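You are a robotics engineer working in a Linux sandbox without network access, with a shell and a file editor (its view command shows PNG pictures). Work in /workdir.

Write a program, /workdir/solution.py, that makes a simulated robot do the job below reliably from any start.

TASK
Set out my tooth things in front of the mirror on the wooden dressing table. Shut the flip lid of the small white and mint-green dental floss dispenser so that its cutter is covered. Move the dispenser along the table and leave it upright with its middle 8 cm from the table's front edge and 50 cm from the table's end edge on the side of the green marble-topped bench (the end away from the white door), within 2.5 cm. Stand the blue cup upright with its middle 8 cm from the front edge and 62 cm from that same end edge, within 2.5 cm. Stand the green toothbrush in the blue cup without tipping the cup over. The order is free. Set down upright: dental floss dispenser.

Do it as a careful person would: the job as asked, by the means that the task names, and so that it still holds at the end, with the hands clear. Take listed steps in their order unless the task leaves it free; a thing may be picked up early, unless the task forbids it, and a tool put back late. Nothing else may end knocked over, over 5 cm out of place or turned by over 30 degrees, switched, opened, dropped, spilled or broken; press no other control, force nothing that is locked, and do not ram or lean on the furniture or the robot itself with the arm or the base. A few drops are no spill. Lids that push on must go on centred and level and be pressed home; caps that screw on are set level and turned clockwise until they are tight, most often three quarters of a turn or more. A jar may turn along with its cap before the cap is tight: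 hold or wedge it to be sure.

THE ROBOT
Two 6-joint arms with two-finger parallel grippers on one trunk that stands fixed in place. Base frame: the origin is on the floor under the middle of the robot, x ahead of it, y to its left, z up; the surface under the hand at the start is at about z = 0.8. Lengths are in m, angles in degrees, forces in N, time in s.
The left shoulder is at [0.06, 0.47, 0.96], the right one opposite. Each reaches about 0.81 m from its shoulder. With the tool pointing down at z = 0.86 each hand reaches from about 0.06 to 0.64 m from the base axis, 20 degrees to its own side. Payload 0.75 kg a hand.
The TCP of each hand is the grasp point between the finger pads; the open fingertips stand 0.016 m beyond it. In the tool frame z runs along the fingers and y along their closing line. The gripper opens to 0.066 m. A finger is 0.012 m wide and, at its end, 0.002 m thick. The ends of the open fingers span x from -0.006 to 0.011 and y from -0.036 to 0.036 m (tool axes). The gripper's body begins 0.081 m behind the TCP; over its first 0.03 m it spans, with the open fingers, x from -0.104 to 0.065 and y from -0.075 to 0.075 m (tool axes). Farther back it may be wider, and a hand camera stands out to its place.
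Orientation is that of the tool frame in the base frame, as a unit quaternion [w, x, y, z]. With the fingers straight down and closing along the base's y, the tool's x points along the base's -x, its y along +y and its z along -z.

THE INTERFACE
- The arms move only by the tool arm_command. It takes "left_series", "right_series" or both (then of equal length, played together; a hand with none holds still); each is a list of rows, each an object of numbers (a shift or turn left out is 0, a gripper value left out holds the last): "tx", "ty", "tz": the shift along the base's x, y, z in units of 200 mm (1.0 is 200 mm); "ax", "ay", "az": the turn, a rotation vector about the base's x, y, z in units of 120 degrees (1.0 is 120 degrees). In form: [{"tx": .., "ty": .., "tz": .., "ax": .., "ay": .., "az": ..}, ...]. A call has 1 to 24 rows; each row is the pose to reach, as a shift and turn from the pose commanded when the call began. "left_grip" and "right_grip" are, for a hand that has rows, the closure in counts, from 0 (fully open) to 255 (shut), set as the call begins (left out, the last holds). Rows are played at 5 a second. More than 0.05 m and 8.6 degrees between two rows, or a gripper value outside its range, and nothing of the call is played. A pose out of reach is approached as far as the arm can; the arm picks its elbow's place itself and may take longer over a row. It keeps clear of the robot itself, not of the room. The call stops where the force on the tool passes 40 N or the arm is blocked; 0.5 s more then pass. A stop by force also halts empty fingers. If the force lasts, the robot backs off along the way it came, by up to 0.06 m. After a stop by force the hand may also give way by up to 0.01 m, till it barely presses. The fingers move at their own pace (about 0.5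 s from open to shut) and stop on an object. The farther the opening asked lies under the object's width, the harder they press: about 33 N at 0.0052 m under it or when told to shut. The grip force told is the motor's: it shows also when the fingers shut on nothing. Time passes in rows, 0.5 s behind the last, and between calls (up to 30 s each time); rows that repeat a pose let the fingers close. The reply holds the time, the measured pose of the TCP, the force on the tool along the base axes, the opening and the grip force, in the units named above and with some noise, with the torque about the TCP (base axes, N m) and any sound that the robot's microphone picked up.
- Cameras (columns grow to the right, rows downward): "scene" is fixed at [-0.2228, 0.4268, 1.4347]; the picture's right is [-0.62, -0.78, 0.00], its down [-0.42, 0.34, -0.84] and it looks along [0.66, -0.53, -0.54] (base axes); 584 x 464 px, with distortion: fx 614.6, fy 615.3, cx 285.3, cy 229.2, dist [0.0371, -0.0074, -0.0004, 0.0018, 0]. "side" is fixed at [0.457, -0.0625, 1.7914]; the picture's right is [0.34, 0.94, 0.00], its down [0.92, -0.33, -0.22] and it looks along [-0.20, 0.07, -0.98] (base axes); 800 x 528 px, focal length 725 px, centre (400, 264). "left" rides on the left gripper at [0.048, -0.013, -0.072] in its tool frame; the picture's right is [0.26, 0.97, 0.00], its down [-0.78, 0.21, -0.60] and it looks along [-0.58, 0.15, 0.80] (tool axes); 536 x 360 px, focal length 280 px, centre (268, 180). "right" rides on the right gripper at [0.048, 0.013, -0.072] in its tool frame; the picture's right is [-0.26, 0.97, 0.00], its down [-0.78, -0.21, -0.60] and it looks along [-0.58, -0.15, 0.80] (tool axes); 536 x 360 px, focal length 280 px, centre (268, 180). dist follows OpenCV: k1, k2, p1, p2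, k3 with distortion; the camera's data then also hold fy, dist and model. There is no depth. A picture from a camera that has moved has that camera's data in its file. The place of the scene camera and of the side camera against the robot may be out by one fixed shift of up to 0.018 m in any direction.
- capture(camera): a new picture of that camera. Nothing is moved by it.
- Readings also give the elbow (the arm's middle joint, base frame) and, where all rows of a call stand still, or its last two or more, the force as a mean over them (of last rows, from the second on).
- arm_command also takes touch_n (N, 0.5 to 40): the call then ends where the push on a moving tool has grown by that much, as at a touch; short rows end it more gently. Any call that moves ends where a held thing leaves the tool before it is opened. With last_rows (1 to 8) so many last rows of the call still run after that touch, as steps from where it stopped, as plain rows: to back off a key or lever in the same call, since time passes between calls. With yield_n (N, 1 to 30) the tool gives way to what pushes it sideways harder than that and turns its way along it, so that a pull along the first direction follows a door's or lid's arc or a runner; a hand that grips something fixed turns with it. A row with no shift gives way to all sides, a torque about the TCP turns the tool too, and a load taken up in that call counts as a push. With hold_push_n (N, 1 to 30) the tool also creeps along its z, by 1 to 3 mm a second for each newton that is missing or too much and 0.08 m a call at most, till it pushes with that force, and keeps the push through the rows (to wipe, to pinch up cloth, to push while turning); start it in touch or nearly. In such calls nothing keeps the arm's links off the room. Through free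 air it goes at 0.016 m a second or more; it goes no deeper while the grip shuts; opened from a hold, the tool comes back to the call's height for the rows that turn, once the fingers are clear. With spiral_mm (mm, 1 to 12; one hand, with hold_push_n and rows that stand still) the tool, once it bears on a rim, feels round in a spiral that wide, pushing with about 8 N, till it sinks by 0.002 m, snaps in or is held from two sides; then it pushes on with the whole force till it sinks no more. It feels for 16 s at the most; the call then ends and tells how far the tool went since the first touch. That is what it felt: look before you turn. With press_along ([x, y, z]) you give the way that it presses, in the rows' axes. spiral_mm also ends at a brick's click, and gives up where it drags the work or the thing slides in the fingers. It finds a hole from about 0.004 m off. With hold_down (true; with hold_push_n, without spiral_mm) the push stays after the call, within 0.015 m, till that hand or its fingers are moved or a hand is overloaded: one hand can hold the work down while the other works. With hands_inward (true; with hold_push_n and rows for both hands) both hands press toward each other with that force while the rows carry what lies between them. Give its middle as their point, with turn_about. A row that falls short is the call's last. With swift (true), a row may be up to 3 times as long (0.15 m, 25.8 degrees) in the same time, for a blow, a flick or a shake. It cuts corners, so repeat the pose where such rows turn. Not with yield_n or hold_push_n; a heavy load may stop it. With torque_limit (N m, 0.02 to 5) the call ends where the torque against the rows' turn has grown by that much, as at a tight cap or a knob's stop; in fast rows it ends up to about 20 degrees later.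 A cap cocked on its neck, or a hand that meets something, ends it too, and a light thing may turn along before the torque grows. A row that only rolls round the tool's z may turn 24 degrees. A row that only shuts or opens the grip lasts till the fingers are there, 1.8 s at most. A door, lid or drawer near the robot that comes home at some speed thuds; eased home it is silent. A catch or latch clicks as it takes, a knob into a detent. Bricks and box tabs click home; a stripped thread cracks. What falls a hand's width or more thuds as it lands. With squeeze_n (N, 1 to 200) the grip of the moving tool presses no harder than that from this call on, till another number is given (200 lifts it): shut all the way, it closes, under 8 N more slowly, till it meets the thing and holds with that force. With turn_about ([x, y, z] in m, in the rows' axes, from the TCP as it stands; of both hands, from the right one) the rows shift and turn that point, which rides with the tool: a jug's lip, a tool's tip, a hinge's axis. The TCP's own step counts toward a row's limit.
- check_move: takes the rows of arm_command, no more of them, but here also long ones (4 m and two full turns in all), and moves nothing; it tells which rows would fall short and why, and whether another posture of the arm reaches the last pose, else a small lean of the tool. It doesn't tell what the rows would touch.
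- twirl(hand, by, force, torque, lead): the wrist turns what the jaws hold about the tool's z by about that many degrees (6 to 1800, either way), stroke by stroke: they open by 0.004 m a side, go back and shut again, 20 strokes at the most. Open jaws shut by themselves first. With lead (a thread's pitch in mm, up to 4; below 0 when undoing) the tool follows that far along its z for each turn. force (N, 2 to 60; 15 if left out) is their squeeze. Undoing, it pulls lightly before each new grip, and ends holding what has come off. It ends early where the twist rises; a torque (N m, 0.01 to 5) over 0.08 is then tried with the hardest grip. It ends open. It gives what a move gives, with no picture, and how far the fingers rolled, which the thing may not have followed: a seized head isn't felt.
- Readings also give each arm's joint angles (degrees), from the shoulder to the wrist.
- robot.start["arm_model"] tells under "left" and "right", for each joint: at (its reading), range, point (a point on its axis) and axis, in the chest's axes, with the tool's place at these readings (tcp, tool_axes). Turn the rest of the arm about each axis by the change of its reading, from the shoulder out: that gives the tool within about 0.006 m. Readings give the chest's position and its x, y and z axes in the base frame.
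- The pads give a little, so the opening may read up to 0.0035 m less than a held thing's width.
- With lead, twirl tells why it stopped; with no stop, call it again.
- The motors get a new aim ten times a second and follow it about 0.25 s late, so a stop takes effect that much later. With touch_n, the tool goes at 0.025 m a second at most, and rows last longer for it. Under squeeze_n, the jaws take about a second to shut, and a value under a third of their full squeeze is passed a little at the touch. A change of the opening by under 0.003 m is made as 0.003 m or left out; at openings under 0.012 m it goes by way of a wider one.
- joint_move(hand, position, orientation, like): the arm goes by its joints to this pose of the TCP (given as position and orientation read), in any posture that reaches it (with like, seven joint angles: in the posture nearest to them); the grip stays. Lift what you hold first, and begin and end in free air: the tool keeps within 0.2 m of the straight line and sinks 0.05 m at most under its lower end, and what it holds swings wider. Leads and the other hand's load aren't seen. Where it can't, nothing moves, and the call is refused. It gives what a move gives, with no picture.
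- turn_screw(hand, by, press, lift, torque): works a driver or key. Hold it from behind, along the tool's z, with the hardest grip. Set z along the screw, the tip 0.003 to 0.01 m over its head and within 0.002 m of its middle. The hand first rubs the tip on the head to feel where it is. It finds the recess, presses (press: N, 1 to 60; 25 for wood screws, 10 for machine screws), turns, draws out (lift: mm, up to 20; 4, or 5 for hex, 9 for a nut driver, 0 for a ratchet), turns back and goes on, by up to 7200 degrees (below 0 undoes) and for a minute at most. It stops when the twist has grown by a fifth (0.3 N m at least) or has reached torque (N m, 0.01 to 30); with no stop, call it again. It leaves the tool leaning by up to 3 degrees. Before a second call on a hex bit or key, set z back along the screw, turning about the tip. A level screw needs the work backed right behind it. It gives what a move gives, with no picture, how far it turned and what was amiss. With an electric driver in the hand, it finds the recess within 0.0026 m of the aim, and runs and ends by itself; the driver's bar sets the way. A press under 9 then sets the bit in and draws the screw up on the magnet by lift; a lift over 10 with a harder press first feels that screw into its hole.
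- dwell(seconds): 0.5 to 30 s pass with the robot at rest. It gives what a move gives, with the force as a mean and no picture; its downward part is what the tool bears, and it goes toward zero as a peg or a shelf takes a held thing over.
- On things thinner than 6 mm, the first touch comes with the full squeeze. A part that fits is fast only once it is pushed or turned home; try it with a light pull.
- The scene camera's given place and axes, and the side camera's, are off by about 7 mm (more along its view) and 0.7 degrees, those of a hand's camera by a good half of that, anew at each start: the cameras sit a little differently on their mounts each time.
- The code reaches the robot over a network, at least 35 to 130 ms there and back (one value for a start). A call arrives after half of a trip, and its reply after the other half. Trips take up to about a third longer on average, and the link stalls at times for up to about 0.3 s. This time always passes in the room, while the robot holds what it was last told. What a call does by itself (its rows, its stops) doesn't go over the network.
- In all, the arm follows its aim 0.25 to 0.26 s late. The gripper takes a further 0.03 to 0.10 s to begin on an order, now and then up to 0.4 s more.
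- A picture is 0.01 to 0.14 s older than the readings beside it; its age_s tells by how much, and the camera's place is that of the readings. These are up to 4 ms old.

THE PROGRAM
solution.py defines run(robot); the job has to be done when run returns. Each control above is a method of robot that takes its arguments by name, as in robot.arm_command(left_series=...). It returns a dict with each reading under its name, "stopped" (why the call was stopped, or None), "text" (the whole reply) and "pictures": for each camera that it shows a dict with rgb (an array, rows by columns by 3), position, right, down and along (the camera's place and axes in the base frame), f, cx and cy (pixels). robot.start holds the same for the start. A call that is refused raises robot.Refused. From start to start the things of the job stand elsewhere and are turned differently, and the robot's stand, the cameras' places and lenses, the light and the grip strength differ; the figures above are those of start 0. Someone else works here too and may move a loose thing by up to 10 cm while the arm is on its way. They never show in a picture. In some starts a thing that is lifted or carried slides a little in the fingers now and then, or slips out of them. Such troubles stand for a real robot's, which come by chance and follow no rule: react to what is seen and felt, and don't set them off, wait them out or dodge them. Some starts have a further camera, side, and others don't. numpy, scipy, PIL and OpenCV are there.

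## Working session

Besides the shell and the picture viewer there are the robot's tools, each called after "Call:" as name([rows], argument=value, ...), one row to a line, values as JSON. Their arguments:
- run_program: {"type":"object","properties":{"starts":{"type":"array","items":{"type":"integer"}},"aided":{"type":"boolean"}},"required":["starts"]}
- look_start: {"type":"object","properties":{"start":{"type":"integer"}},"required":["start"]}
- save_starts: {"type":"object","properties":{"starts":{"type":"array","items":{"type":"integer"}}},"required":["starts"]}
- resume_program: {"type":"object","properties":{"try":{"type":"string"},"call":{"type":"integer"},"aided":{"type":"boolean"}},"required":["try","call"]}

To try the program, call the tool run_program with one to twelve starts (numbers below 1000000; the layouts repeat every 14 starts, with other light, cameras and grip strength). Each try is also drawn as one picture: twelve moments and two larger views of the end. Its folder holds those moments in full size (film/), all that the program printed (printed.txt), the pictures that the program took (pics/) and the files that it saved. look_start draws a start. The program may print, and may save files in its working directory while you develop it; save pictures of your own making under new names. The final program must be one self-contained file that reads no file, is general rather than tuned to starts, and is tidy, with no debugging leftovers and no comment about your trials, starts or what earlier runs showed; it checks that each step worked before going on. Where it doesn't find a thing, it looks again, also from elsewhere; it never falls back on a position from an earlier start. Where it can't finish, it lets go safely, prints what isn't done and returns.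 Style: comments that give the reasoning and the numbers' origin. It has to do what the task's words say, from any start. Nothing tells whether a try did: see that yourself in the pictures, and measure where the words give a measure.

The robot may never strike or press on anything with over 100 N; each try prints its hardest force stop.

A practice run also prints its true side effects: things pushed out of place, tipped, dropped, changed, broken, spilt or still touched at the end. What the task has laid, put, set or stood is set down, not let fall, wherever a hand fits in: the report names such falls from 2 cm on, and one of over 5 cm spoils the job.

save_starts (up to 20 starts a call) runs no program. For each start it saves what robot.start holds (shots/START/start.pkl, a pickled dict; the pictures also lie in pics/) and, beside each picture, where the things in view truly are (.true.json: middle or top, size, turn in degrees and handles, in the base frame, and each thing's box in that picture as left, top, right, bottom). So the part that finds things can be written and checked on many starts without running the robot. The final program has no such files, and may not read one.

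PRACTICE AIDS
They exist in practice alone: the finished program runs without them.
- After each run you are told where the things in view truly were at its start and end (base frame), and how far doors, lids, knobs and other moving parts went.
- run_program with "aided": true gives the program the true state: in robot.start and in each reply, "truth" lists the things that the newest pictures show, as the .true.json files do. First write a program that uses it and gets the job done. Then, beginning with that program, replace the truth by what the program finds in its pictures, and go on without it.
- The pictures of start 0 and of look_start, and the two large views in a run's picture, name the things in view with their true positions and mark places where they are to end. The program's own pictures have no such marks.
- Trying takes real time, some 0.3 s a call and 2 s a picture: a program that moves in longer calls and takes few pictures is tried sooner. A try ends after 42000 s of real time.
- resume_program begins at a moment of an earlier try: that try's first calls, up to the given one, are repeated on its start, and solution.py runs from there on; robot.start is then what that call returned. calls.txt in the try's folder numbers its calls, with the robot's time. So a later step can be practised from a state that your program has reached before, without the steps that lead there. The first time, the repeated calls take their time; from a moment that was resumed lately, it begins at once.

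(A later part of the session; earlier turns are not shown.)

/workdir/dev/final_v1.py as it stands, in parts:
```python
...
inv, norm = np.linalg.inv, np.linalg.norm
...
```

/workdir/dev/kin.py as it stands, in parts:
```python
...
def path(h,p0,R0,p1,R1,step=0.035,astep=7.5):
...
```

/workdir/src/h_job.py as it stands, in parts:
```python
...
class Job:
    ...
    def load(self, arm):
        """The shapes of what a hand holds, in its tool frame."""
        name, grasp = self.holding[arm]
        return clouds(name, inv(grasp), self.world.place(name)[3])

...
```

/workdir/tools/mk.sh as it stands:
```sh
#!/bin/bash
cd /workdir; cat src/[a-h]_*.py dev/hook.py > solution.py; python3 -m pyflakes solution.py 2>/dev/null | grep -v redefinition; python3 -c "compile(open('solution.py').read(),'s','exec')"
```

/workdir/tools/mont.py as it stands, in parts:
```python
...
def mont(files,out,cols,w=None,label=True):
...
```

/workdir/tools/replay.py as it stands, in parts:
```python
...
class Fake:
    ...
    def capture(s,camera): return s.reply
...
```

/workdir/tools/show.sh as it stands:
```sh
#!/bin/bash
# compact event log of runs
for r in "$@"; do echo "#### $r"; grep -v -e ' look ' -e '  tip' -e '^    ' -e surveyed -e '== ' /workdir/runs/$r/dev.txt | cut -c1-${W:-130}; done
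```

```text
truly, at the end (base frame, m): dental floss box lid middle [0.351, 0.059, 0.842], turned to -0.0 degrees (shut 0.0, open 130.0); dental floss box middle [0.351, 0.06, 0.818], turned 1.0 degrees; dressing table top [0.362, -0.16, 0.8], turned -90.0 degrees; rinse cup middle [0.351, -0.063, 0.843], turned 3.0 degrees; toothbrush middle [0.343, -0.086, 0.888], turned -111.0 degrees; lipstick cap middle [0.36, 0.42, 0.847], turned -94.0 degrees; lipstick cap middle [0.39, 0.422, 0.847], turned -89.0 degrees; lipstick middle [0.36, 0.42, 0.832], turned -94.0 degrees; lipstick cap middle [0.42, 0.42, 0.847], turned -84.0 degrees; lipstick middle [0.39, 0.422, 0.832], turned -89.0 degrees; curling iron switch middle [0.396, -0.33, 0.841], slid to 0.0 (shut 0.0, open 0.022); eye shadow compact lid middle [0.39, 0.482, 0.815], turned to -0.0 degrees (shut 0.0, open 115.0); lipstick middle [0.42, 0.42, 0.832], turned -84.0 degrees; claw hair clip jaw middle [0.396, 0.362, 0.815], turned to -0.0 degrees (shut 0.0, open 38.0); hair wax jar lid middle [0.4, 0.282, 0.843], turned -91.0 degrees; eye shadow compact middle [0.391, 0.482, 0.805], turned -89.0 degrees
truly, parts that move: dental floss box lid turns from 0 (shut) to 130 (open) degrees: 110 at the start, -0 to 110.1 on the way, -0 at the end; mirror face turns from 0 (shut) to 40 (open) degrees: 0 at the start, 0 to 0 on the way, 0 at the end; curling iron switch slides from 0 (shut) to 22 (open) mm: 0 at the start, 0 to 0 on the way, 0 at the end; lighted mirror dial turns from 0 (shut) to 120 (open) degrees: 0 at the start, 0 to 0 on the way, 0 at the end; heated roller set switch slides from 0 (shut) to 16 (open) mm: 0 at the start, 0 to 0 on the way, 0 at the end; claw hair clip jaw turns from 0 (shut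) to 38 (open) degrees: -0 at the start, -0 to -0 on the way, -0 at the end; hair dryer switch slides from 0 (shut) to 24 (open) mm: -0 at the start, -0 to -0 on the way, -0 at the end; curling iron clamp turns from 0 (shut) to 25 (open) degrees: -0 at the start, -0 to -0 on the way, -0 at the end
Looking again: the cup is not where it was.
The tooth things are set out.

start 110: the program ran to its end; ended at 340 s after 222 calls; force stops 0; side effects: none; picture: runs/022_start110/film.png
truly, at the start (base frame, m): dental floss box lid middle [0.291, -0.103, 0.842], turned to 110.0 degrees (shut 0.0, open 130.0); dental floss box middle [0.303, -0.091, 0.818], turned 136.0 degrees; dressing table top [0.362, -0.11, 0.8], turned -90.0 degrees; rinse cup middle [0.426, -0.14, 0.843], turned 1.0 degrees; toothbrush middle [0.381, 0.058, 0.808], turned -170.0 degrees; curling iron switch middle [0.396, -0.28, 0.841], slid to 0.0 (shut 0.0, open 0.022); curling iron middle [0.513, -0.28, 0.821], turned 0.0 degrees; nail polish bottle cap middle [0.574, -0.128, 0.855], turned -85.0 degrees; curling iron clamp middle [0.546, -0.28, 0.844], turned to -0.0 degrees (shut 0.0, open 25.0); mirror face middle [0.623, 0.05, 1.035], turned to 0.0 degrees (shut 0.0, open 40.0); nail polish bottle cap middle [0.574, -0.092, 0.855], turned -82.0 degrees; hair wax jar lid middle [0.4, 0.332, 0.843], turned -91.0 degrees; nail polish bottle middle [0.574, -0.128, 0.825], turned -85.0 degrees; nail polish bottle cap middle [0.61, -0.128, 0.855], turned -81.0 degrees; nail polish bottle middle [0.574, -0.092, 0.825], turned -82.0 degrees; nail polish bottle cap middle [0.61, -0.093, 0.855], turned -94.0 degrees
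truly, at the end (base frame, m): dental floss box lid middle [0.355, 0.105, 0.842], turned to -0.0 degrees (shut 0.0, open 130.0); dental floss box middle [0.355, 0.104, 0.818], turned -178.0 degrees; dressing table top [0.362, -0.11, 0.8], turned -90.0 degrees; rinse cup middle [0.354, -0.017, 0.843], turned -3.0 degrees; toothbrush middle [0.343, -0.037, 0.888], turned -118.0 degrees; lipstick cap middle [0.36, 0.47, 0.847], turned -94.0 degrees; lipstick middle [0.36, 0.47, 0.832], turned -94.0 degrees; hair wax jar lid middle [0.4, 0.332, 0.843], turned -91.0 degrees; claw hair clip jaw middle [0.396, 0.412, 0.815], turned to -0.0 degrees (shut 0.0, open 38.0); hair wax jar middle [0.4, 0.332, 0.823], turned -91.0 degrees; claw hair clip middle [0.416, 0.411, 0.822], turned -92.0 degrees; curling iron switch middle [0.396, -0.28, 0.841], slid to 0.0 (shut 0.0, open 0.022); hair dryer switch middle [0.393, -0.606, 0.843], slid to -0.0 (shut 0.0, open 0.024); hair dryer middle [0.434, -0.552, 0.837], turned -90.0 degrees; heated roller set switch middle [0.528, 0.34, 0.841], slid to 0.0 (shut 0.0, open 0.016); curling iron middle [0.513, -0.28, 0.821], turned 0.0 degrees
truly, parts that move: dental floss box lid turns from 0 (shut) to 130 (open) degrees: 110 at the start, -0 to 110.1 on the way, -0 at the end; curling iron switch slides from 0 (shut) to 22 (open) mm: 0 at the start, 0 to 0 on the way, 0 at the end; curling iron clamp turns from 0 (shut) to 25 (open) degrees: -0 at the start, -0 to -0 on the way, -0 at the end; mirror face turns from 0 (shut) to 40 (open) degrees: 0 at the start, 0 to 0 on the way, 0 at the end; hair dryer switch slides from 0 (shut) to 24 (open) mm: -0 at the start, -0 to -0 on the way, -0 at the end; lighted mirror dial turns from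 0 (shut) to 120 (open) degrees: 0 at the start, 0 to 0 on the way, 0 at the end; center dresser drawer slides from 0 (shut) to 328 (open) mm: 0 at the start, 0 to 0 on the way, 0 at the end; heated roller set switch slides from 0 (shut) to 16 (open) mm: 0 at the start, 0 to 0 on the way, 0 at the end
The tooth things are set out.

start 111: the program ran to its end; ended at 373 s after 248 calls; force stops 0; side effects: none; picture: runs/022_start111/film.png
truly, at the start (base frame, m): dental floss box lid middle [0.297, -0.127, 0.842], turned to 110.0 degrees (shut 0.0, open 130.0); dental floss box middle [0.313, -0.126, 0.818], turned 95.0 degrees; dressing table top [0.362, -0.16, 0.8], turned -90.0 degrees; rinse cup middle [0.39, -0.112, 0.843], turned -177.0 degrees; toothbrush middle [0.438, 0.098, 0.808], turned -111.0 degrees; curling iron switch middle [0.396, -0.33, 0.841], slid to 0.0 (shut 0.0, open 0.022); curling iron middle [0.513, -0.33, 0.821], turned 0.0 degrees; nail polish bottle cap middle [0.574, -0.178, 0.855], turned -85.0 degrees; curling iron clamp middle [0.546, -0.33, 0.844], turned to -0.0 degrees (shut 0.0, open 25.0); nail polish bottle cap middle [0.574, -0.142, 0.855], turned -82.0 degrees; hair wax jar lid middle [0.4, 0.282, 0.843], turned -91.0 degrees; nail polish bottle middle [0.574, -0.178, 0.825], turned -85.0 degrees; nail polish bottle cap middle [0.61, -0.178, 0.855], turned -81.0 degrees; nail polish bottle middle [0.574, -0.142, 0.825], turned -82.0 degrees; nail polish bottle cap middle [0.61, -0.143, 0.855], turned -94.0 degrees; hair wax jar middle [0.4, 0.282, 0.823], turned -91.0 degrees
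truly, at the end (base frame, m): dental floss box lid middle [0.349, 0.058, 0.842], turned to -0.0 degrees (shut 0.0, open 130.0); dental floss box middle [0.349, 0.058, 0.818], turned 0.0 degrees; dressing table top [0.362, -0.16, 0.8], turned -90.0 degrees; rinse cup middle [0.349, -0.06, 0.843], turned -175.0 degrees; toothbrush middle [0.342, -0.083, 0.888], turned -107.0 degrees; lipstick cap middle [0.391, 0.421, 0.847], turned -89.0 degrees; lipstick cap middle [0.42, 0.42, 0.847], turned -84.0 degrees; curling iron switch middle [0.396, -0.33, 0.841], slid to 0.0 (shut 0.0, open 0.022); eye shadow compact lid middle [0.39, 0.482, 0.815], turned to -0.0 degrees (shut 0.0, open 115.0); hair wax jar lid middle [0.4, 0.282, 0.843], turned -91.0 degrees; hair wax jar middle [0.4, 0.282, 0.823], turned -91.0 degrees; curling iron middle [0.513, -0.33, 0.821], turned 0.0 degrees; hair dryer switch middle [0.393, -0.656, 0.843], slid to -0.0 (shut 0.0, open 0.024); curling iron clamp middle [0.546, -0.33, 0.844], turned to -0.0 degrees (shut 0.0, open 25.0); hair dryer middle [0.434, -0.602, 0.837], turned -90.0 degrees; heated roller set switch middle [0.528, 0.29, 0.841], slid to 0.0 (shut 0.0, open 0.016)
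truly, parts that move: dental floss box lid turns from 0 (shut) to 130 (open) degrees: 110 at the start, -0 to 110.1 on the way, -0 at the end; curling iron switch slides from 0 (shut) to 22 (open) mm: 0 at the start, 0 to 0 on the way, 0 at the end; curling iron clamp turns from 0 (shut) to 25 (open) degrees: -0 at the start, -0 to -0 on the way, -0 at the end; mirror face turns from 0 (shut) to 40 (open) degrees: 0 at the start, 0 to 0 on the way, 0 at the end; hair dryer switch slides from 0 (shut) to 24 (open) mm: -0 at the start, -0 to -0 on the way, -0 at the end; claw hair clip jaw turns from 0 (shut) to 38 (open) degrees: -0 at the start, -0 to -0 on the way, -0 at the end; lighted mirror dial turns from 0 (shut) to 120 (open) degrees: 0 at the start, 0 to 0 on the way, 0 at the end; heated roller set switch slides from 0 (shut) to 16 (open) mm: 0 at the start, 0 to 0 on the way, 0 at the end
The tooth things are set out.
```

```bash
cd /workdir; ls runs/022_start106 runs/022_start106/pics | head -12; ls runs/022_start106/pics | wc -l; ls runs/022_start106/pics | grep png | sed -n '30,50p' | tr '\n' ' '; grep -n -i "stop" runs/022_start105/calls.txt | head -3 | cut -c1-300; head -5 runs/022_start105/calls.txt | cut -c1-200
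```

```text
runs/022_start106:
calls.txt
film
film.png
pics
printed.txt
solution.py

runs/022_start106/pics:
000_left.json
000_left.png
000_right.json
410
1020_left.png 1027_right.png 1034_left.png 1038_left.png 1043_left.png 1046_left.png 1049_left.png 104_left.png 1056_right.png 1063_left.png 108_right.png 151_right.png 162_left.png 164_left.png 177_left.png 186_right.png 189_right.png 203_right.png 214_left.png 223_right.png 228_right.png 1 0.1 s capture
2 0.2 s capture
3 2.6 s arm_command
4 3.5 s arm_command
5 6.2 s arm_command
```

View /workdir/runs/022_start106/film.png

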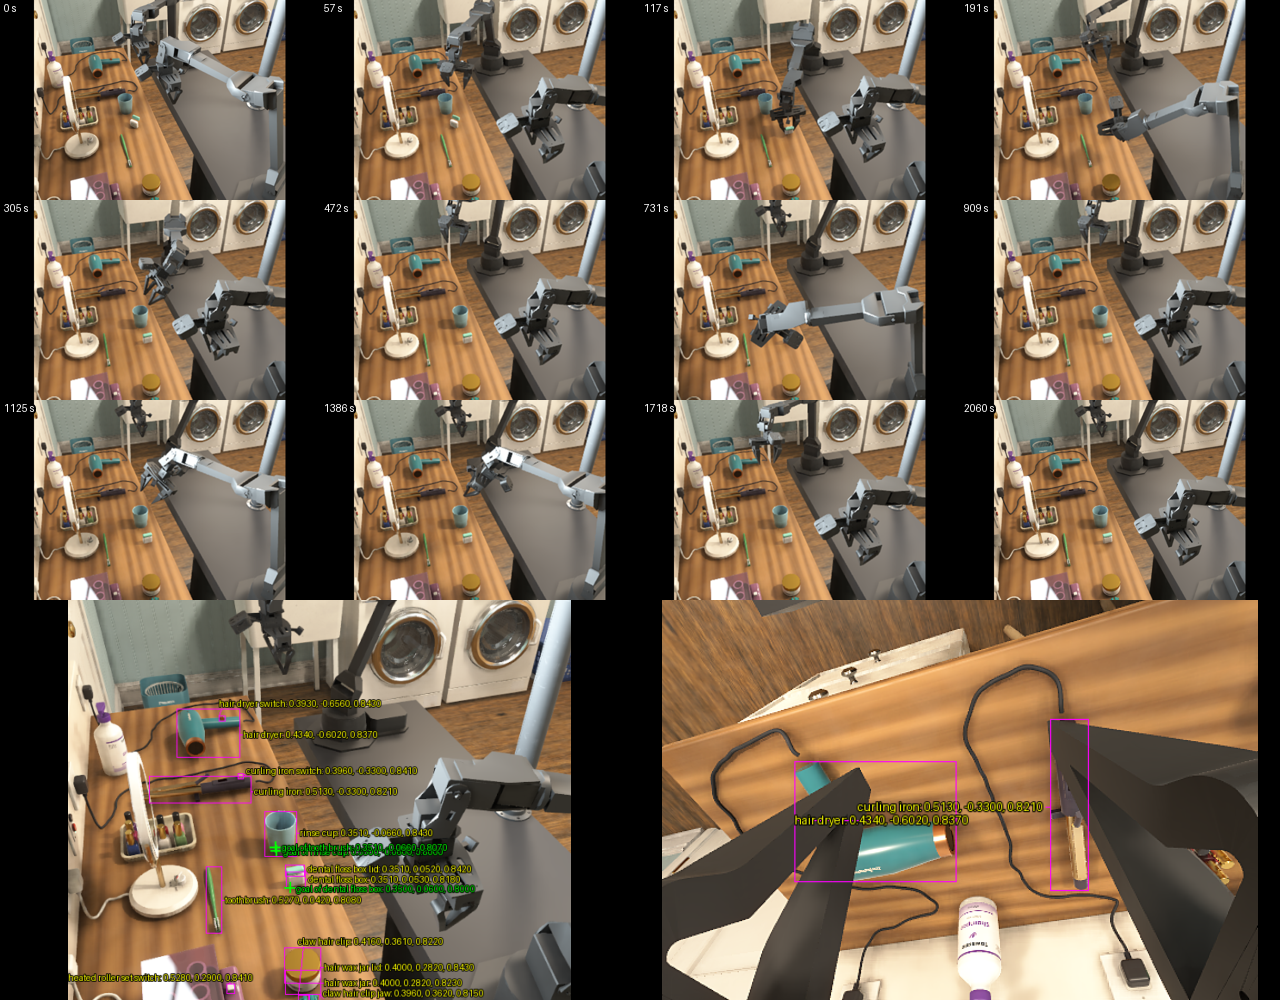

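```bash
cd /workdir; python3 - <<'E'
import json,glob
T={}
for s in (0,14,28,42):
  for f in glob.glob(f'shots/{s}/pics/*.true.json'):
    for t in json.load(open(f))['things']: T[t['name']]=t
for n,t in T.items():
    if any(k in n for k in('mirror','tray','roller set','table','wax jar','toothbrush','iron')): print({k:v for k,v in t.items() if k not in('box',)})
E
cat tools/ed.py; ls runs/022_start105/pics | grep png | sort -n | tr '\n' ' '; grep -c . runs/022_start105/calls.txt; grep -v -e 'arm_command$' -e 'capture$' runs/022_start105/calls.txt | head
```

```text
{'name': 'dressing table', 'top': [0.362, -0.06, 0.8], 'size': [0.5, 0.16], 'yaw': -90.0}
{'name': 'toothbrush', 'centre': [0.43, 0.141, 0.808], 'size': [0.186, 0.011, 0.016], 'yaw': 100.0, 'tilt': 0, 'foot_top_z': [0.8, 0.816]}
{'name': 'curling iron switch', 'centre': [0.396, -0.23, 0.841], 'handles': [[0.396, -0.23, 0.842]], 'moves': 'slides', 'axis': [1.0, 0.0, 0.0], 'now': 0.0, 'shut_open': [0.0, 0.022]}
{'name': 'mirror face', 'centre': [0.623, 0.1, 1.035], 'handles': [[0.622, 0.1, 1.135]], 'moves': 'turns', 'axis': [0.0, 1.0, 0.0], 'pivot': [0.622, 0.1, 1.035], 'now': 0.0, 'shut_open': [0.0, 40.0]}
{'name': 'hair wax jar lid', 'centre': [0.4, 0.382, 0.843], 'size': [0.064, 0.064, 0.013], 'yaw': -91.0, 'tilt': 0, 'foot_top_z': [0.836, 0.849]}
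{'name': 'curling iron', 'centre': [0.513, -0.23, 0.821], 'size': [0.283, 0.056, 0.042], 'yaw': 0.0, 'tilt': 0, 'foot_top_z': [0.8, 0.842]}
{'name': 'hair wax jar', 'centre': [0.4, 0.382, 0.823], 'size': [0.062, 0.062, 0.046], 'yaw': -91.0, 'tilt': 0, 'foot_top_z': [0.8, 0.846]}
{'name': 'lighted mirror dial', 'centre': [0.586, 0.1, 0.835], 'handles': [[0.586, 0.1, 0.84]], 'moves': 'turns', 'axis': [0.0, 0.0, -1.0], 'pivot': [0.586, 0.1, 0.826], 'now': 0.0, 'shut_open': [0.0, 120.0]}
{'name': 'curling iron clamp', 'centre': [0.546, -0.23, 0.844], 'handles': [[0.482, -0.23, 0.864]], 'moves': 'turns', 'axis': [0.0, -1.0, 0.0], 'pivot': [0.51, -0.23, 0.838], 'now': -0.0, 'shut_open': [0.0, 25.0]}
{'name': 'heated roller set switch', 'centre': [0.528, 0.39, 0.841], 'handles': [[0.528, 0.39, 0.842]], 'moves': 'slides', 'axis': [0.0, -1.0, 0.0], 'now': 0.0, 'shut_open': [0.0, 0.016]}
def _p(f): return '/workdir/'+(f if '/' in f else f'src/{f}.py')
def sub(f,a,b):
    f=_p(f);s=open(f).read();assert s.count(a)==1,(f,a,s.count(a));open(f,'w').write(s.replace(a,b))
def cut(f,a,b,new):
    f=_p(f);s=open(f).read();assert s.count(a)==1,(f,a,s.count(a));i=s.index(a);j=s.index(b,i+1) if b else len(s);open(f,'w').write(s[:i]+new+s[j:])
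000_left.png 000_right.png 000_scene.png 000_side.png 001_left.png 002_right.png 008_left.png 011_left.png 015_left.png 020_left.png 025_left.png 029_left.png 032_left.png 036_left.png 039_left.png 046_right.png 049_right.png 053_right.png 058_right.png 063_right.png 067_right.png 073_right.png 075_right.png 093_right.png 099_right.png 101_right.png 116_right.png 119_right.png 126_left.png 130_right.png 167_right.png 174_right.png 176_right.png 194_right.png 199_right.png 201_right.png 218_right.png 230_left.png 232_left.png 259_right.png 265_left.png 267_left.png 285_left.png 290_left.png 298_left.png 300_left.png 307_right.png 325_left.png 329_left.png 334_right.png 298
210 299.5 s dwell
```

```bash
cd /workdir; bash tools/mk.sh
```

```text
(no output)
```

Call:
run_program(starts=[105], aided=true)

```text
start 105: the program ran to its end; ended at 348 s after 254 calls; force stops 0; side effects: none; picture: runs/023_start105/film.png
truly, at the start (base frame, m): dental floss box lid middle [0.301, -0.155, 0.842], turned to 110.0 degrees (shut 0.0, open 130.0); dental floss box middle [0.287, -0.164, 0.818], turned -56.0 degrees; dressing table top [0.362, -0.16, 0.8], turned -90.0 degrees; rinse cup middle [0.422, -0.044, 0.843], turned -1.0 degrees; toothbrush middle [0.441, 0.02, 0.808], turned -180.0 degrees; curling iron switch middle [0.396, -0.33, 0.841], slid to 0.0 (shut 0.0, open 0.022); mirror face middle [0.623, 0.0, 1.035], turned to 0.0 degrees (shut 0.0, open 40.0); hair wax jar lid middle [0.4, 0.282, 0.843], turned -91.0 degrees; curling iron middle [0.513, -0.33, 0.821], turned 0.0 degrees; nail polish bottle cap middle [0.574, -0.178, 0.855], turned -85.0 degrees; nail polish bottle cap middle [0.574, -0.142, 0.855], turned -82.0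 degrees; hair wax jar middle [0.4, 0.282, 0.823], turned -91.0 degrees; curling iron clamp middle [0.546, -0.33, 0.844], turned to -0.0 degrees (shut 0.0, open 25.0); lighted mirror dial middle [0.586, 0.0, 0.835], turned to 0.0 degrees (shut 0.0, open 120.0); nail polish bottle middle [0.574, -0.178, 0.825], turned -85.0 degrees; nail polish bottle cap middle [0.61, -0.178, 0.855], turned -81.0 degrees
truly, at the end (base frame, m): dental floss box lid middle [0.354, 0.059, 0.842], turned to -0.0 degrees (shut 0.0, open 130.0); dental floss box middle [0.354, 0.059, 0.818], turned -14.0 degrees; dressing table top [0.362, -0.16, 0.8], turned -90.0 degrees; rinse cup middle [0.357, -0.057, 0.843], turned 1.0 degrees; toothbrush middle [0.346, -0.078, 0.888], turned -117.0 degrees; lipstick cap middle [0.36, 0.42, 0.847], turned -94.0 degrees; lipstick cap middle [0.391, 0.421, 0.847], turned -89.0 degrees; lipstick middle [0.36, 0.42, 0.832], turned -94.0 degrees; lipstick cap middle [0.42, 0.42, 0.847], turned -84.0 degrees; curling iron switch middle [0.396, -0.33, 0.841], slid to 0.0 (shut 0.0, open 0.022); lipstick middle [0.391, 0.421, 0.832], turned -89.0 degrees; eye shadow compact lid middle [0.39, 0.482, 0.815], turned to -0.0 degrees (shut 0.0, open 115.0); lipstick middle [0.42, 0.42, 0.832], turned -84.0 degrees; claw hair clip jaw middle [0.396, 0.362, 0.815], turned to -0.0 degrees (shut 0.0, open 38.0); hair wax jar lid middle [0.4, 0.282, 0.843], turned -91.0 degrees; eye shadow compact middle [0.391, 0.482, 0.805], turned -89.0 degrees
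truly, parts that move: dental floss box lid turns from 0 (shut) to 130 (open) degrees: 110 at the start, -0 to 110.1 on the way, -0 at the end; curling iron switch slides from 0 (shut) to 22 (open) mm: 0 at the start, 0 to 0 on the way, 0 at the end; mirror face turns from 0 (shut) to 40 (open) degrees: 0 at the start, 0 to 0 on the way, 0 at the end; curling iron clamp turns from 0 (shut) to 25 (open) degrees: -0 at the start, -0 to -0 on the way, -0 at the end; lighted mirror dial turns from 0 (shut) to 120 (open) degrees: 0 at the start, 0 to 0 on the way, 0 at the end; hair dryer switch slides from 0 (shut) to 24 (open) mm: -0 at the start, -0 to -0 on the way, -0 at the end; claw hair clip jaw turns from 0 (shut) to 38 (open) degrees: -0 at the start, -0 to -0 on the way, -0 at the end; heated roller set switch slides from 0 (shut) to 16 (open) mm: 0 at the start, 0 to 0 on the way, 0 at the end
Looking again: the cup is not where it was.
The tooth things are set out.
```

```bash
cd /workdir; sed -n '190,222p' runs/022_start105/calls.txt | tr '\n' ';'; ls runs/022_start105/film; python3 - <<'E'
import sys;sys.path.insert(0,'/workdir/tools');from mont import mont
import cv2
P='/workdir/runs/022_start105/pics/'
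mont([cv2.imread(P+f+'.png') for f in ('218_right','230_left','232_left','259_right','265_left','267_left')],'/workdir/view/a.png',3)
E
bash tools/show.sh 023_start105 | cut -c1-120 | tail -12
```

```text
190 267.0 s arm_command;191 268.4 s arm_command;192 269.6 s arm_command;193 270.3 s arm_command;194 271.3 s arm_command;195 276.3 s arm_command;196 280.2 s arm_command;197 281.9 s arm_command;198 282.7 s arm_command;199 283.7 s arm_command;200 283.7 s capture;201 286.6 s arm_command;202 286.6 s capture;203 289.4 s arm_command;204 290.4 s arm_command;205 291.3 s arm_command;206 292.1 s arm_command;207 293.5 s arm_command;208 297.3 s arm_command;209 298.4 s arm_command;210 299.5 s dwell;211 302.9 s arm_command;212 303.9 s arm_command;213 307.1 s arm_command;214 309.1 s arm_command;215 310.0 s arm_command;216 310.8 s arm_command;217 311.8 s arm_command;218 312.7 s arm_command;219 313.7 s arm_command;220 315.1 s arm_command;221 319.9 s arm_command;222 324.3 s arm_command;00_0s.png
01_29s.png
02_52s.png
03_78s.png
04_108s.png
05_139s.png
06_166s.png
07_209s.png
08_246s.png
09_307s.png
10_361s.png
11_437s.png
[159] grip right dispenser gap 0.0391 err [-0.7 -0.2  1.0]
[171] plan cup 0s right head -100 tilt 4 to [354.0 -66.0 800.0   0.0] lift 14
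[176] TROUBLE the cup is not where it was
[178] plan cup 0s right head 40 tilt 4 to [354.0 -66.0 800.0   0.0] lift 14
[190] grip right cup gap 0.0022 err [-0.3  0.0  1.8]
[202] plan brush 2s left head 89 tilt 0 to [ 343.1  -82.7  895.4 -120.0] lift None
[221] grip left brush gap 0.0099 err [-0.4 -2.7 -0.4]
[226] true_grasp [ 0.0  4.0  1.0  1.0  0.9]  ['cup'] dist 0.23 mid off [-6.4 -6.9 -1.0]
[244] standing False 0.0 [0.346, -0.078, 0.888] -117.0 60
[247] standing False 0.0 [0.346, -0.078, 0.888] -117.0 60
[252] standing True 1.0 [0.346, -0.078, 0.888] -117.0 60
[254] END []
```

View /workdir/view/a.png

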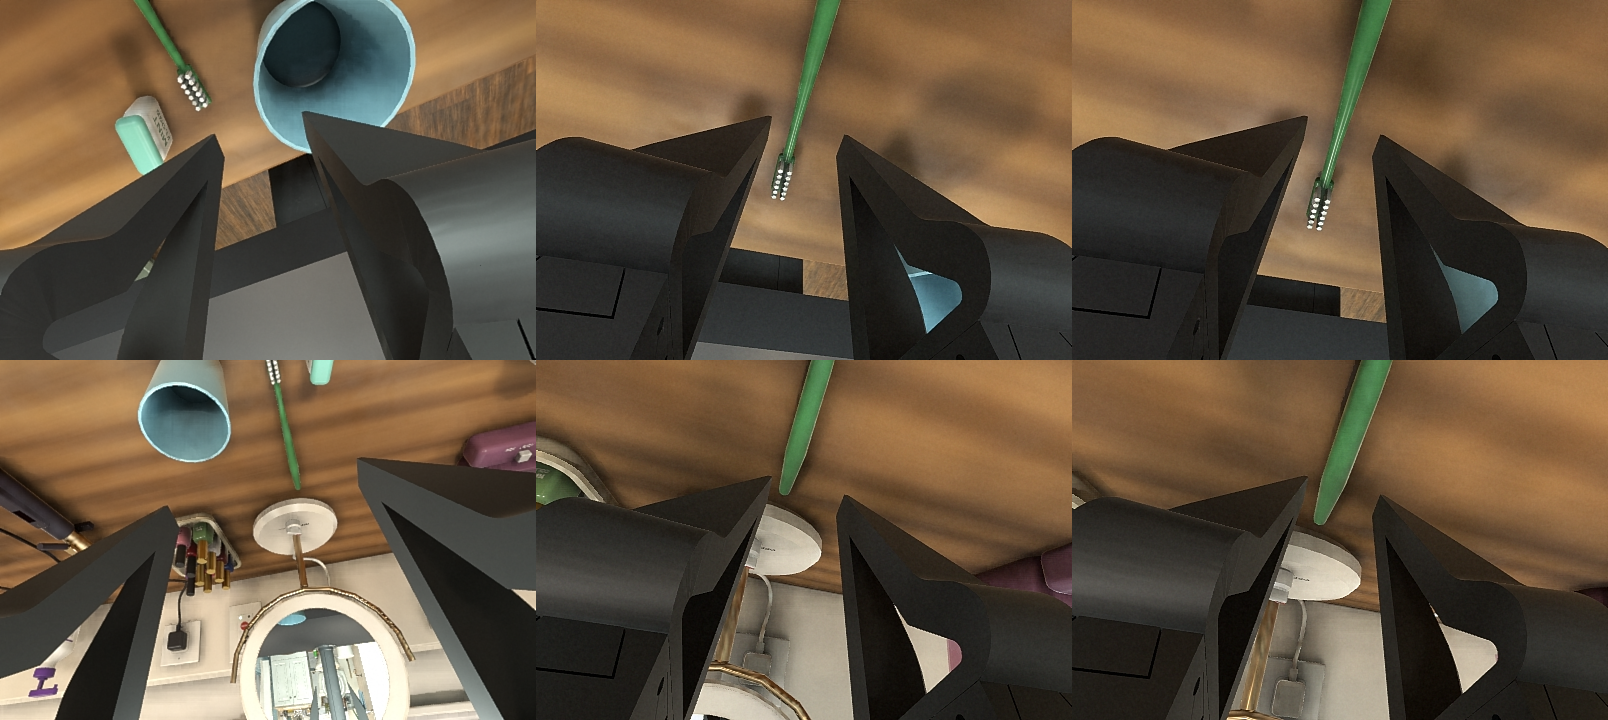

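```bash
cd /workdir; cat > solution.py <<'E'
def run(robot):
    s=robot.start
    print({k:v for k,v in s.items() if k.startswith(('left_','right_')) or k in('stopped','heard')})
    for c in ('scene','side','right','left'):
        r=robot.capture(camera=c)
    print([(t['name'],t.get('centre'),t.get('tilt')) for t in r['truth'] if 'tooth' in t['name']])
E
```

```text
(no output)
```

Call:
resume_program(try="022_start105", call=208, aided=true)

```text
start 105: the program ran to its end; ended at 298 s after 4 calls; force stops 1, the hardest at 40 N; side effects: toothbrush2 is still touched; picture: runs/024_start105/film.png
truly, at the start (base frame, m): dental floss box lid middle [0.301, -0.155, 0.842], turned to 110.0 degrees (shut 0.0, open 130.0); dental floss box middle [0.287, -0.164, 0.818], turned -56.0 degrees; dressing table top [0.362, -0.16, 0.8], turned -90.0 degrees; rinse cup middle [0.422, -0.044, 0.843], turned -1.0 degrees; toothbrush middle [0.441, 0.02, 0.808], turned -180.0 degrees; curling iron switch middle [0.396, -0.33, 0.841], slid to 0.0 (shut 0.0, open 0.022); mirror face middle [0.623, 0.0, 1.035], turned to 0.0 degrees (shut 0.0, open 40.0); hair wax jar lid middle [0.4, 0.282, 0.843], turned -91.0 degrees; curling iron middle [0.513, -0.33, 0.821], turned 0.0 degrees; nail polish bottle cap middle [0.574, -0.178, 0.855], turned -85.0 degrees; nail polish bottle cap middle [0.574, -0.142, 0.855], turned -82.0 degrees; hair wax jar middle [0.4, 0.282, 0.823], turned -91.0 degrees; curling iron clamp middle [0.546, -0.33, 0.844], turned to -0.0 degrees (shut 0.0, open 25.0); lighted mirror dial middle [0.586, 0.0, 0.835], turned to 0.0 degrees (shut 0.0, open 120.0); nail polish bottle middle [0.574, -0.178, 0.825], turned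 -85.0 degrees; nail polish bottle cap middle [0.61, -0.178, 0.855], turned -81.0 degrees
truly, at the end (base frame, m): dental floss box lid middle [0.354, 0.06, 0.842], turned to -0.0 degrees (shut 0.0, open 130.0); dental floss box middle [0.354, 0.06, 0.818], turned -14.0 degrees; dressing table top [0.362, -0.16, 0.8], turned -90.0 degrees; rinse cup middle [0.355, -0.057, 0.843], turned 0.0 degrees; toothbrush middle [0.397, -0.027, 0.953], turned -152.0 degrees; curling iron switch middle [0.396, -0.33, 0.841], slid to 0.0 (shut 0.0, open 0.022); lighted mirror dial middle [0.586, 0.0, 0.835], turned to 0.0 degrees (shut 0.0, open 120.0); mirror face middle [0.623, 0.0, 1.035], turned to 0.0 degrees (shut 0.0, open 40.0); nail polish bottle cap middle [0.574, -0.142, 0.855], turned -82.0 degrees; nail polish bottle cap middle [0.574, -0.178, 0.855], turned -85.0 degrees; curling iron middle [0.513, -0.33, 0.821], turned 0.0 degrees; curling iron clamp middle [0.546, -0.33, 0.844], turned to -0.0 degrees (shut 0.0, open 25.0); nail polish bottle middle [0.574, -0.142, 0.825], turned -82.0 degrees; nail polish bottle cap middle [0.61, -0.143, 0.855], turned -94.0 degrees; nail polish bottle cap middle [0.61, -0.178, 0.855], turned -81.0 degrees; nail polish bottle middle [0.574, -0.178, 0.825], turned -85.0 degrees
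truly, parts that move: dental floss box lid turns from 0 (shut) to 130 (open) degrees: 110 at the start, -0 to 110.1 on the way, -0 at the end; curling iron switch slides from 0 (shut) to 22 (open) mm: 0 at the start, 0 to 0 on the way, 0 at the end; mirror face turns from 0 (shut) to 40 (open) degrees: 0 at the start, 0 to 0 on the way, 0 at the end; curling iron clamp turns from 0 (shut) to 25 (open) degrees: -0 at the start, -0 to -0 on the way, -0 at the end; lighted mirror dial turns from 0 (shut) to 120 (open) degrees: 0 at the start, 0 to 0 on the way, 0 at the end; hair dryer switch slides from 0 (shut) to 24 (open) mm: -0 at the start, -0 to -0 on the way, -0 at the end; claw hair clip jaw turns from 0 (shut) to 38 (open) degrees: -0 at the start, -0 to -0 on the way, -0 at the end; heated roller set switch slides from 0 (shut) to 16 (open) mm: 0 at the start, 0 to 0 on the way, 0 at the end
{'stopped': 'stopped in row 17 (left hand): the force on the tool passed its limit at 40 N (the readings are from after the stop); the commanded pose is now the measured one', 'left_position': [0.3856, -0.0287, 0.9702], 'left_orientation': [0.17, 0.925, 0.247, -0.233], 'left_ft_force': [-20.8, 22.0, -7.7], 'left_wrist_torque': [-0.32, -0.1, 0.23], 'left_finger_gap': 0.0099, 'left_finger_force': 24.6, 'left_joint angles': [46.3, 52.6, 0.0, 29.5, 33.2, 92.6, -100.8], 'left_elbow': [0.25, 0.272, 1.0949], 'right_position': [0.4098, -0.226, 1.0468], 'right_orientation': [-0.092, -0.219, 0.874, 0.424], 'right_ft_force': [0.6, -0.3, 0.3], 'right_wrist_torque': [-0.08, -0.04, 0.03], 'right_finger_gap': 0.0659, 'right_finger_force': 0.0, 'right_joint angles': [14.0, 15.6, 0.0, 86.2, 49.8, 92.0, -18.7], 'right_elbow': [0.1941, -0.437, 1.2329]}
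[('toothbrush', [0.397, -0.027, 0.953], 37)]
```

```bash
cd /workdir; ls runs/024_start105/pics | grep png | tail -8 | tr '\n' ' '; python3 - <<'E'
import sys,glob;sys.path.insert(0,'/workdir/tools');from mont import mont
import cv2
F=sorted(glob.glob('/workdir/runs/024_start105/pics/*.png'))[-4:]
mont([cv2.resize(cv2.imread(f),(720,500)) for f in F],'/workdir/view/a.png',2)
E
```

```text
241_scene.png 242_side.png 243_right.png 244_left.png 
```

View /workdir/view/a.png

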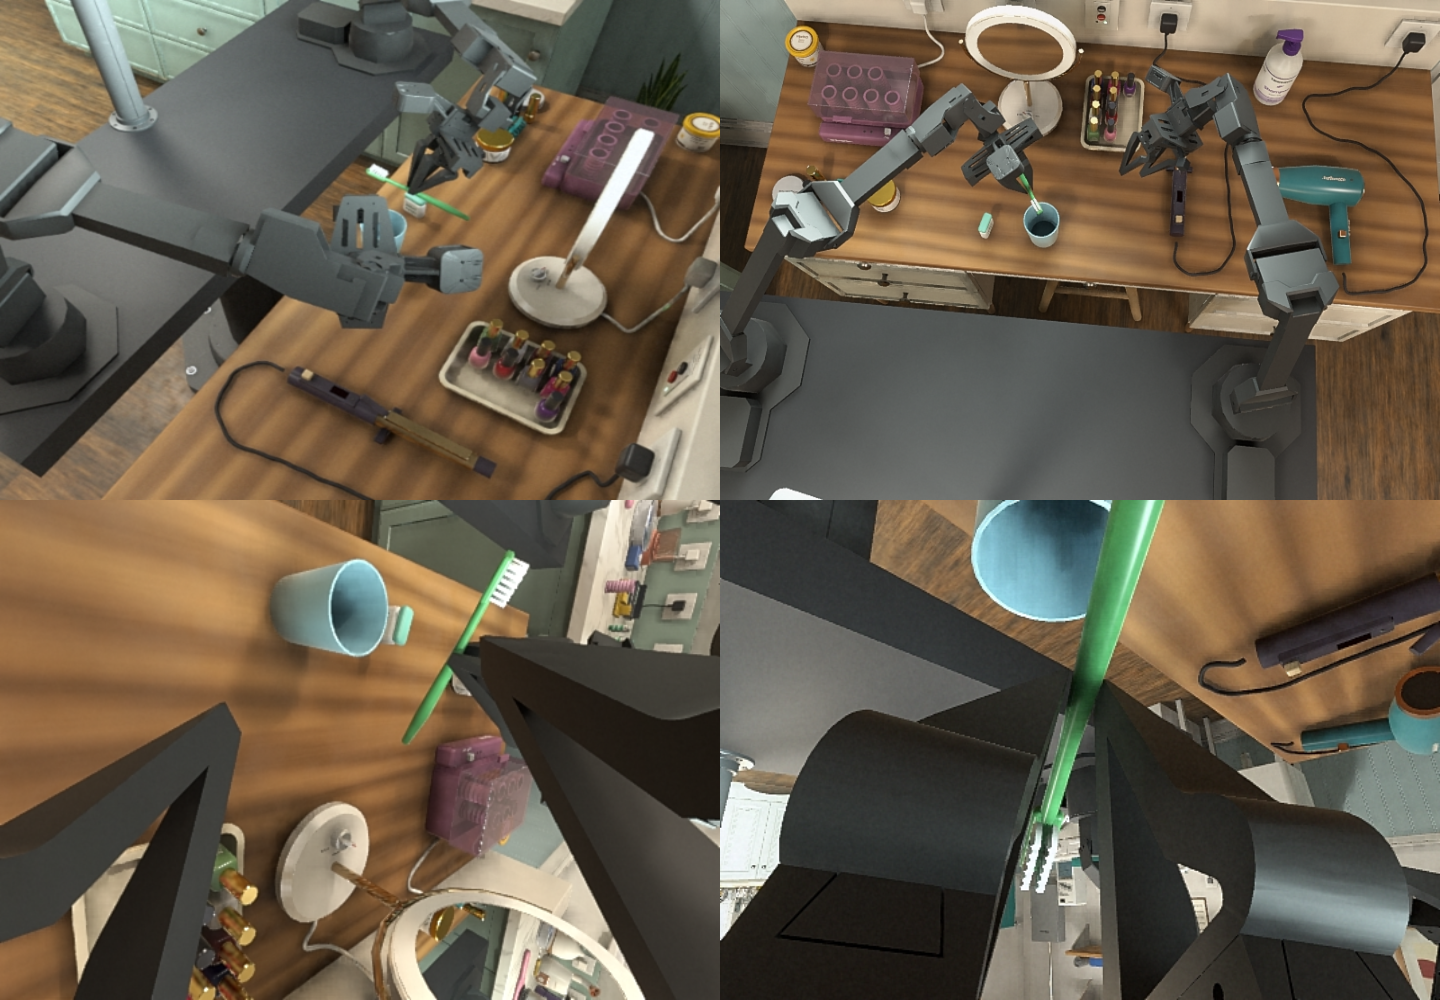

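```bash
cd /workdir; cp dev/final_v1.py solution.py; cat > /tmp/f.py <<'E'
import pickle,os,numpy as np
R=[]
for run in sorted(os.listdir('/workdir/runs')):
    if int(run[:3])<14 or not os.path.exists(f'/workdir/runs/{run}/log.pkl'): continue
    for c,kw,o in pickle.load(open(f'/workdir/runs/{run}/log.pkl','rb')):
        for a in('left','right'):
            if a+'_series' in kw and o[a+'_position'][2]>.87: R.append((o[a+'_joint angles'][3],o[a+'_joint angles'][5],np.linalg.norm(o[a+'_ft_force'])))
R=np.array(R)
for lo,hi in zip([15,25,30,35,40,45,50,60,80],[25,30,35,40,45,50,60,80,160]):
    m=(R[:,0]>=lo)&(R[:,0]<hi)
    if m.any(): print('elbow',lo,hi,m.sum(),np.percentile(R[m,2],[50,90,100]).round(1))
for lo,hi in zip([0,20,30,45],[20,30,45,130]):
    m=(abs(R[:,1])>=lo)&(abs(R[:,1])<hi)&(R[:,0]>50)
    if m.any(): print('wrist',lo,hi,m.sum(),np.percentile(R[m,2],[50,90,100]).round(1))
E
python3 /tmp/f.py
```

```text
elbow 15 25 3 [14.2 15.8 16.2]
elbow 25 30 4 [23.3 34.9 35.2]
elbow 30 35 7 [31.1 35.1 37.8]
elbow 35 40 14 [31.3 33.8 34.4]
elbow 40 45 33 [26.9 31.7 33.7]
elbow 45 50 137 [20.1 31.2 36.5]
elbow 50 60 541 [16.2 27.9 33.4]
elbow 60 80 1204 [14.  23.9 28.7]
elbow 80 160 3216 [11.3 18.6 27.1]
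wrist 0 20 4 [15.9 17.6 17.9]
wrist 20 30 12 [ 6.3 14.5 15.8]
wrist 30 45 613 [15.9 20.8 27.1]
wrist 45 130 4324 [11.4 21.9 33.4]
```

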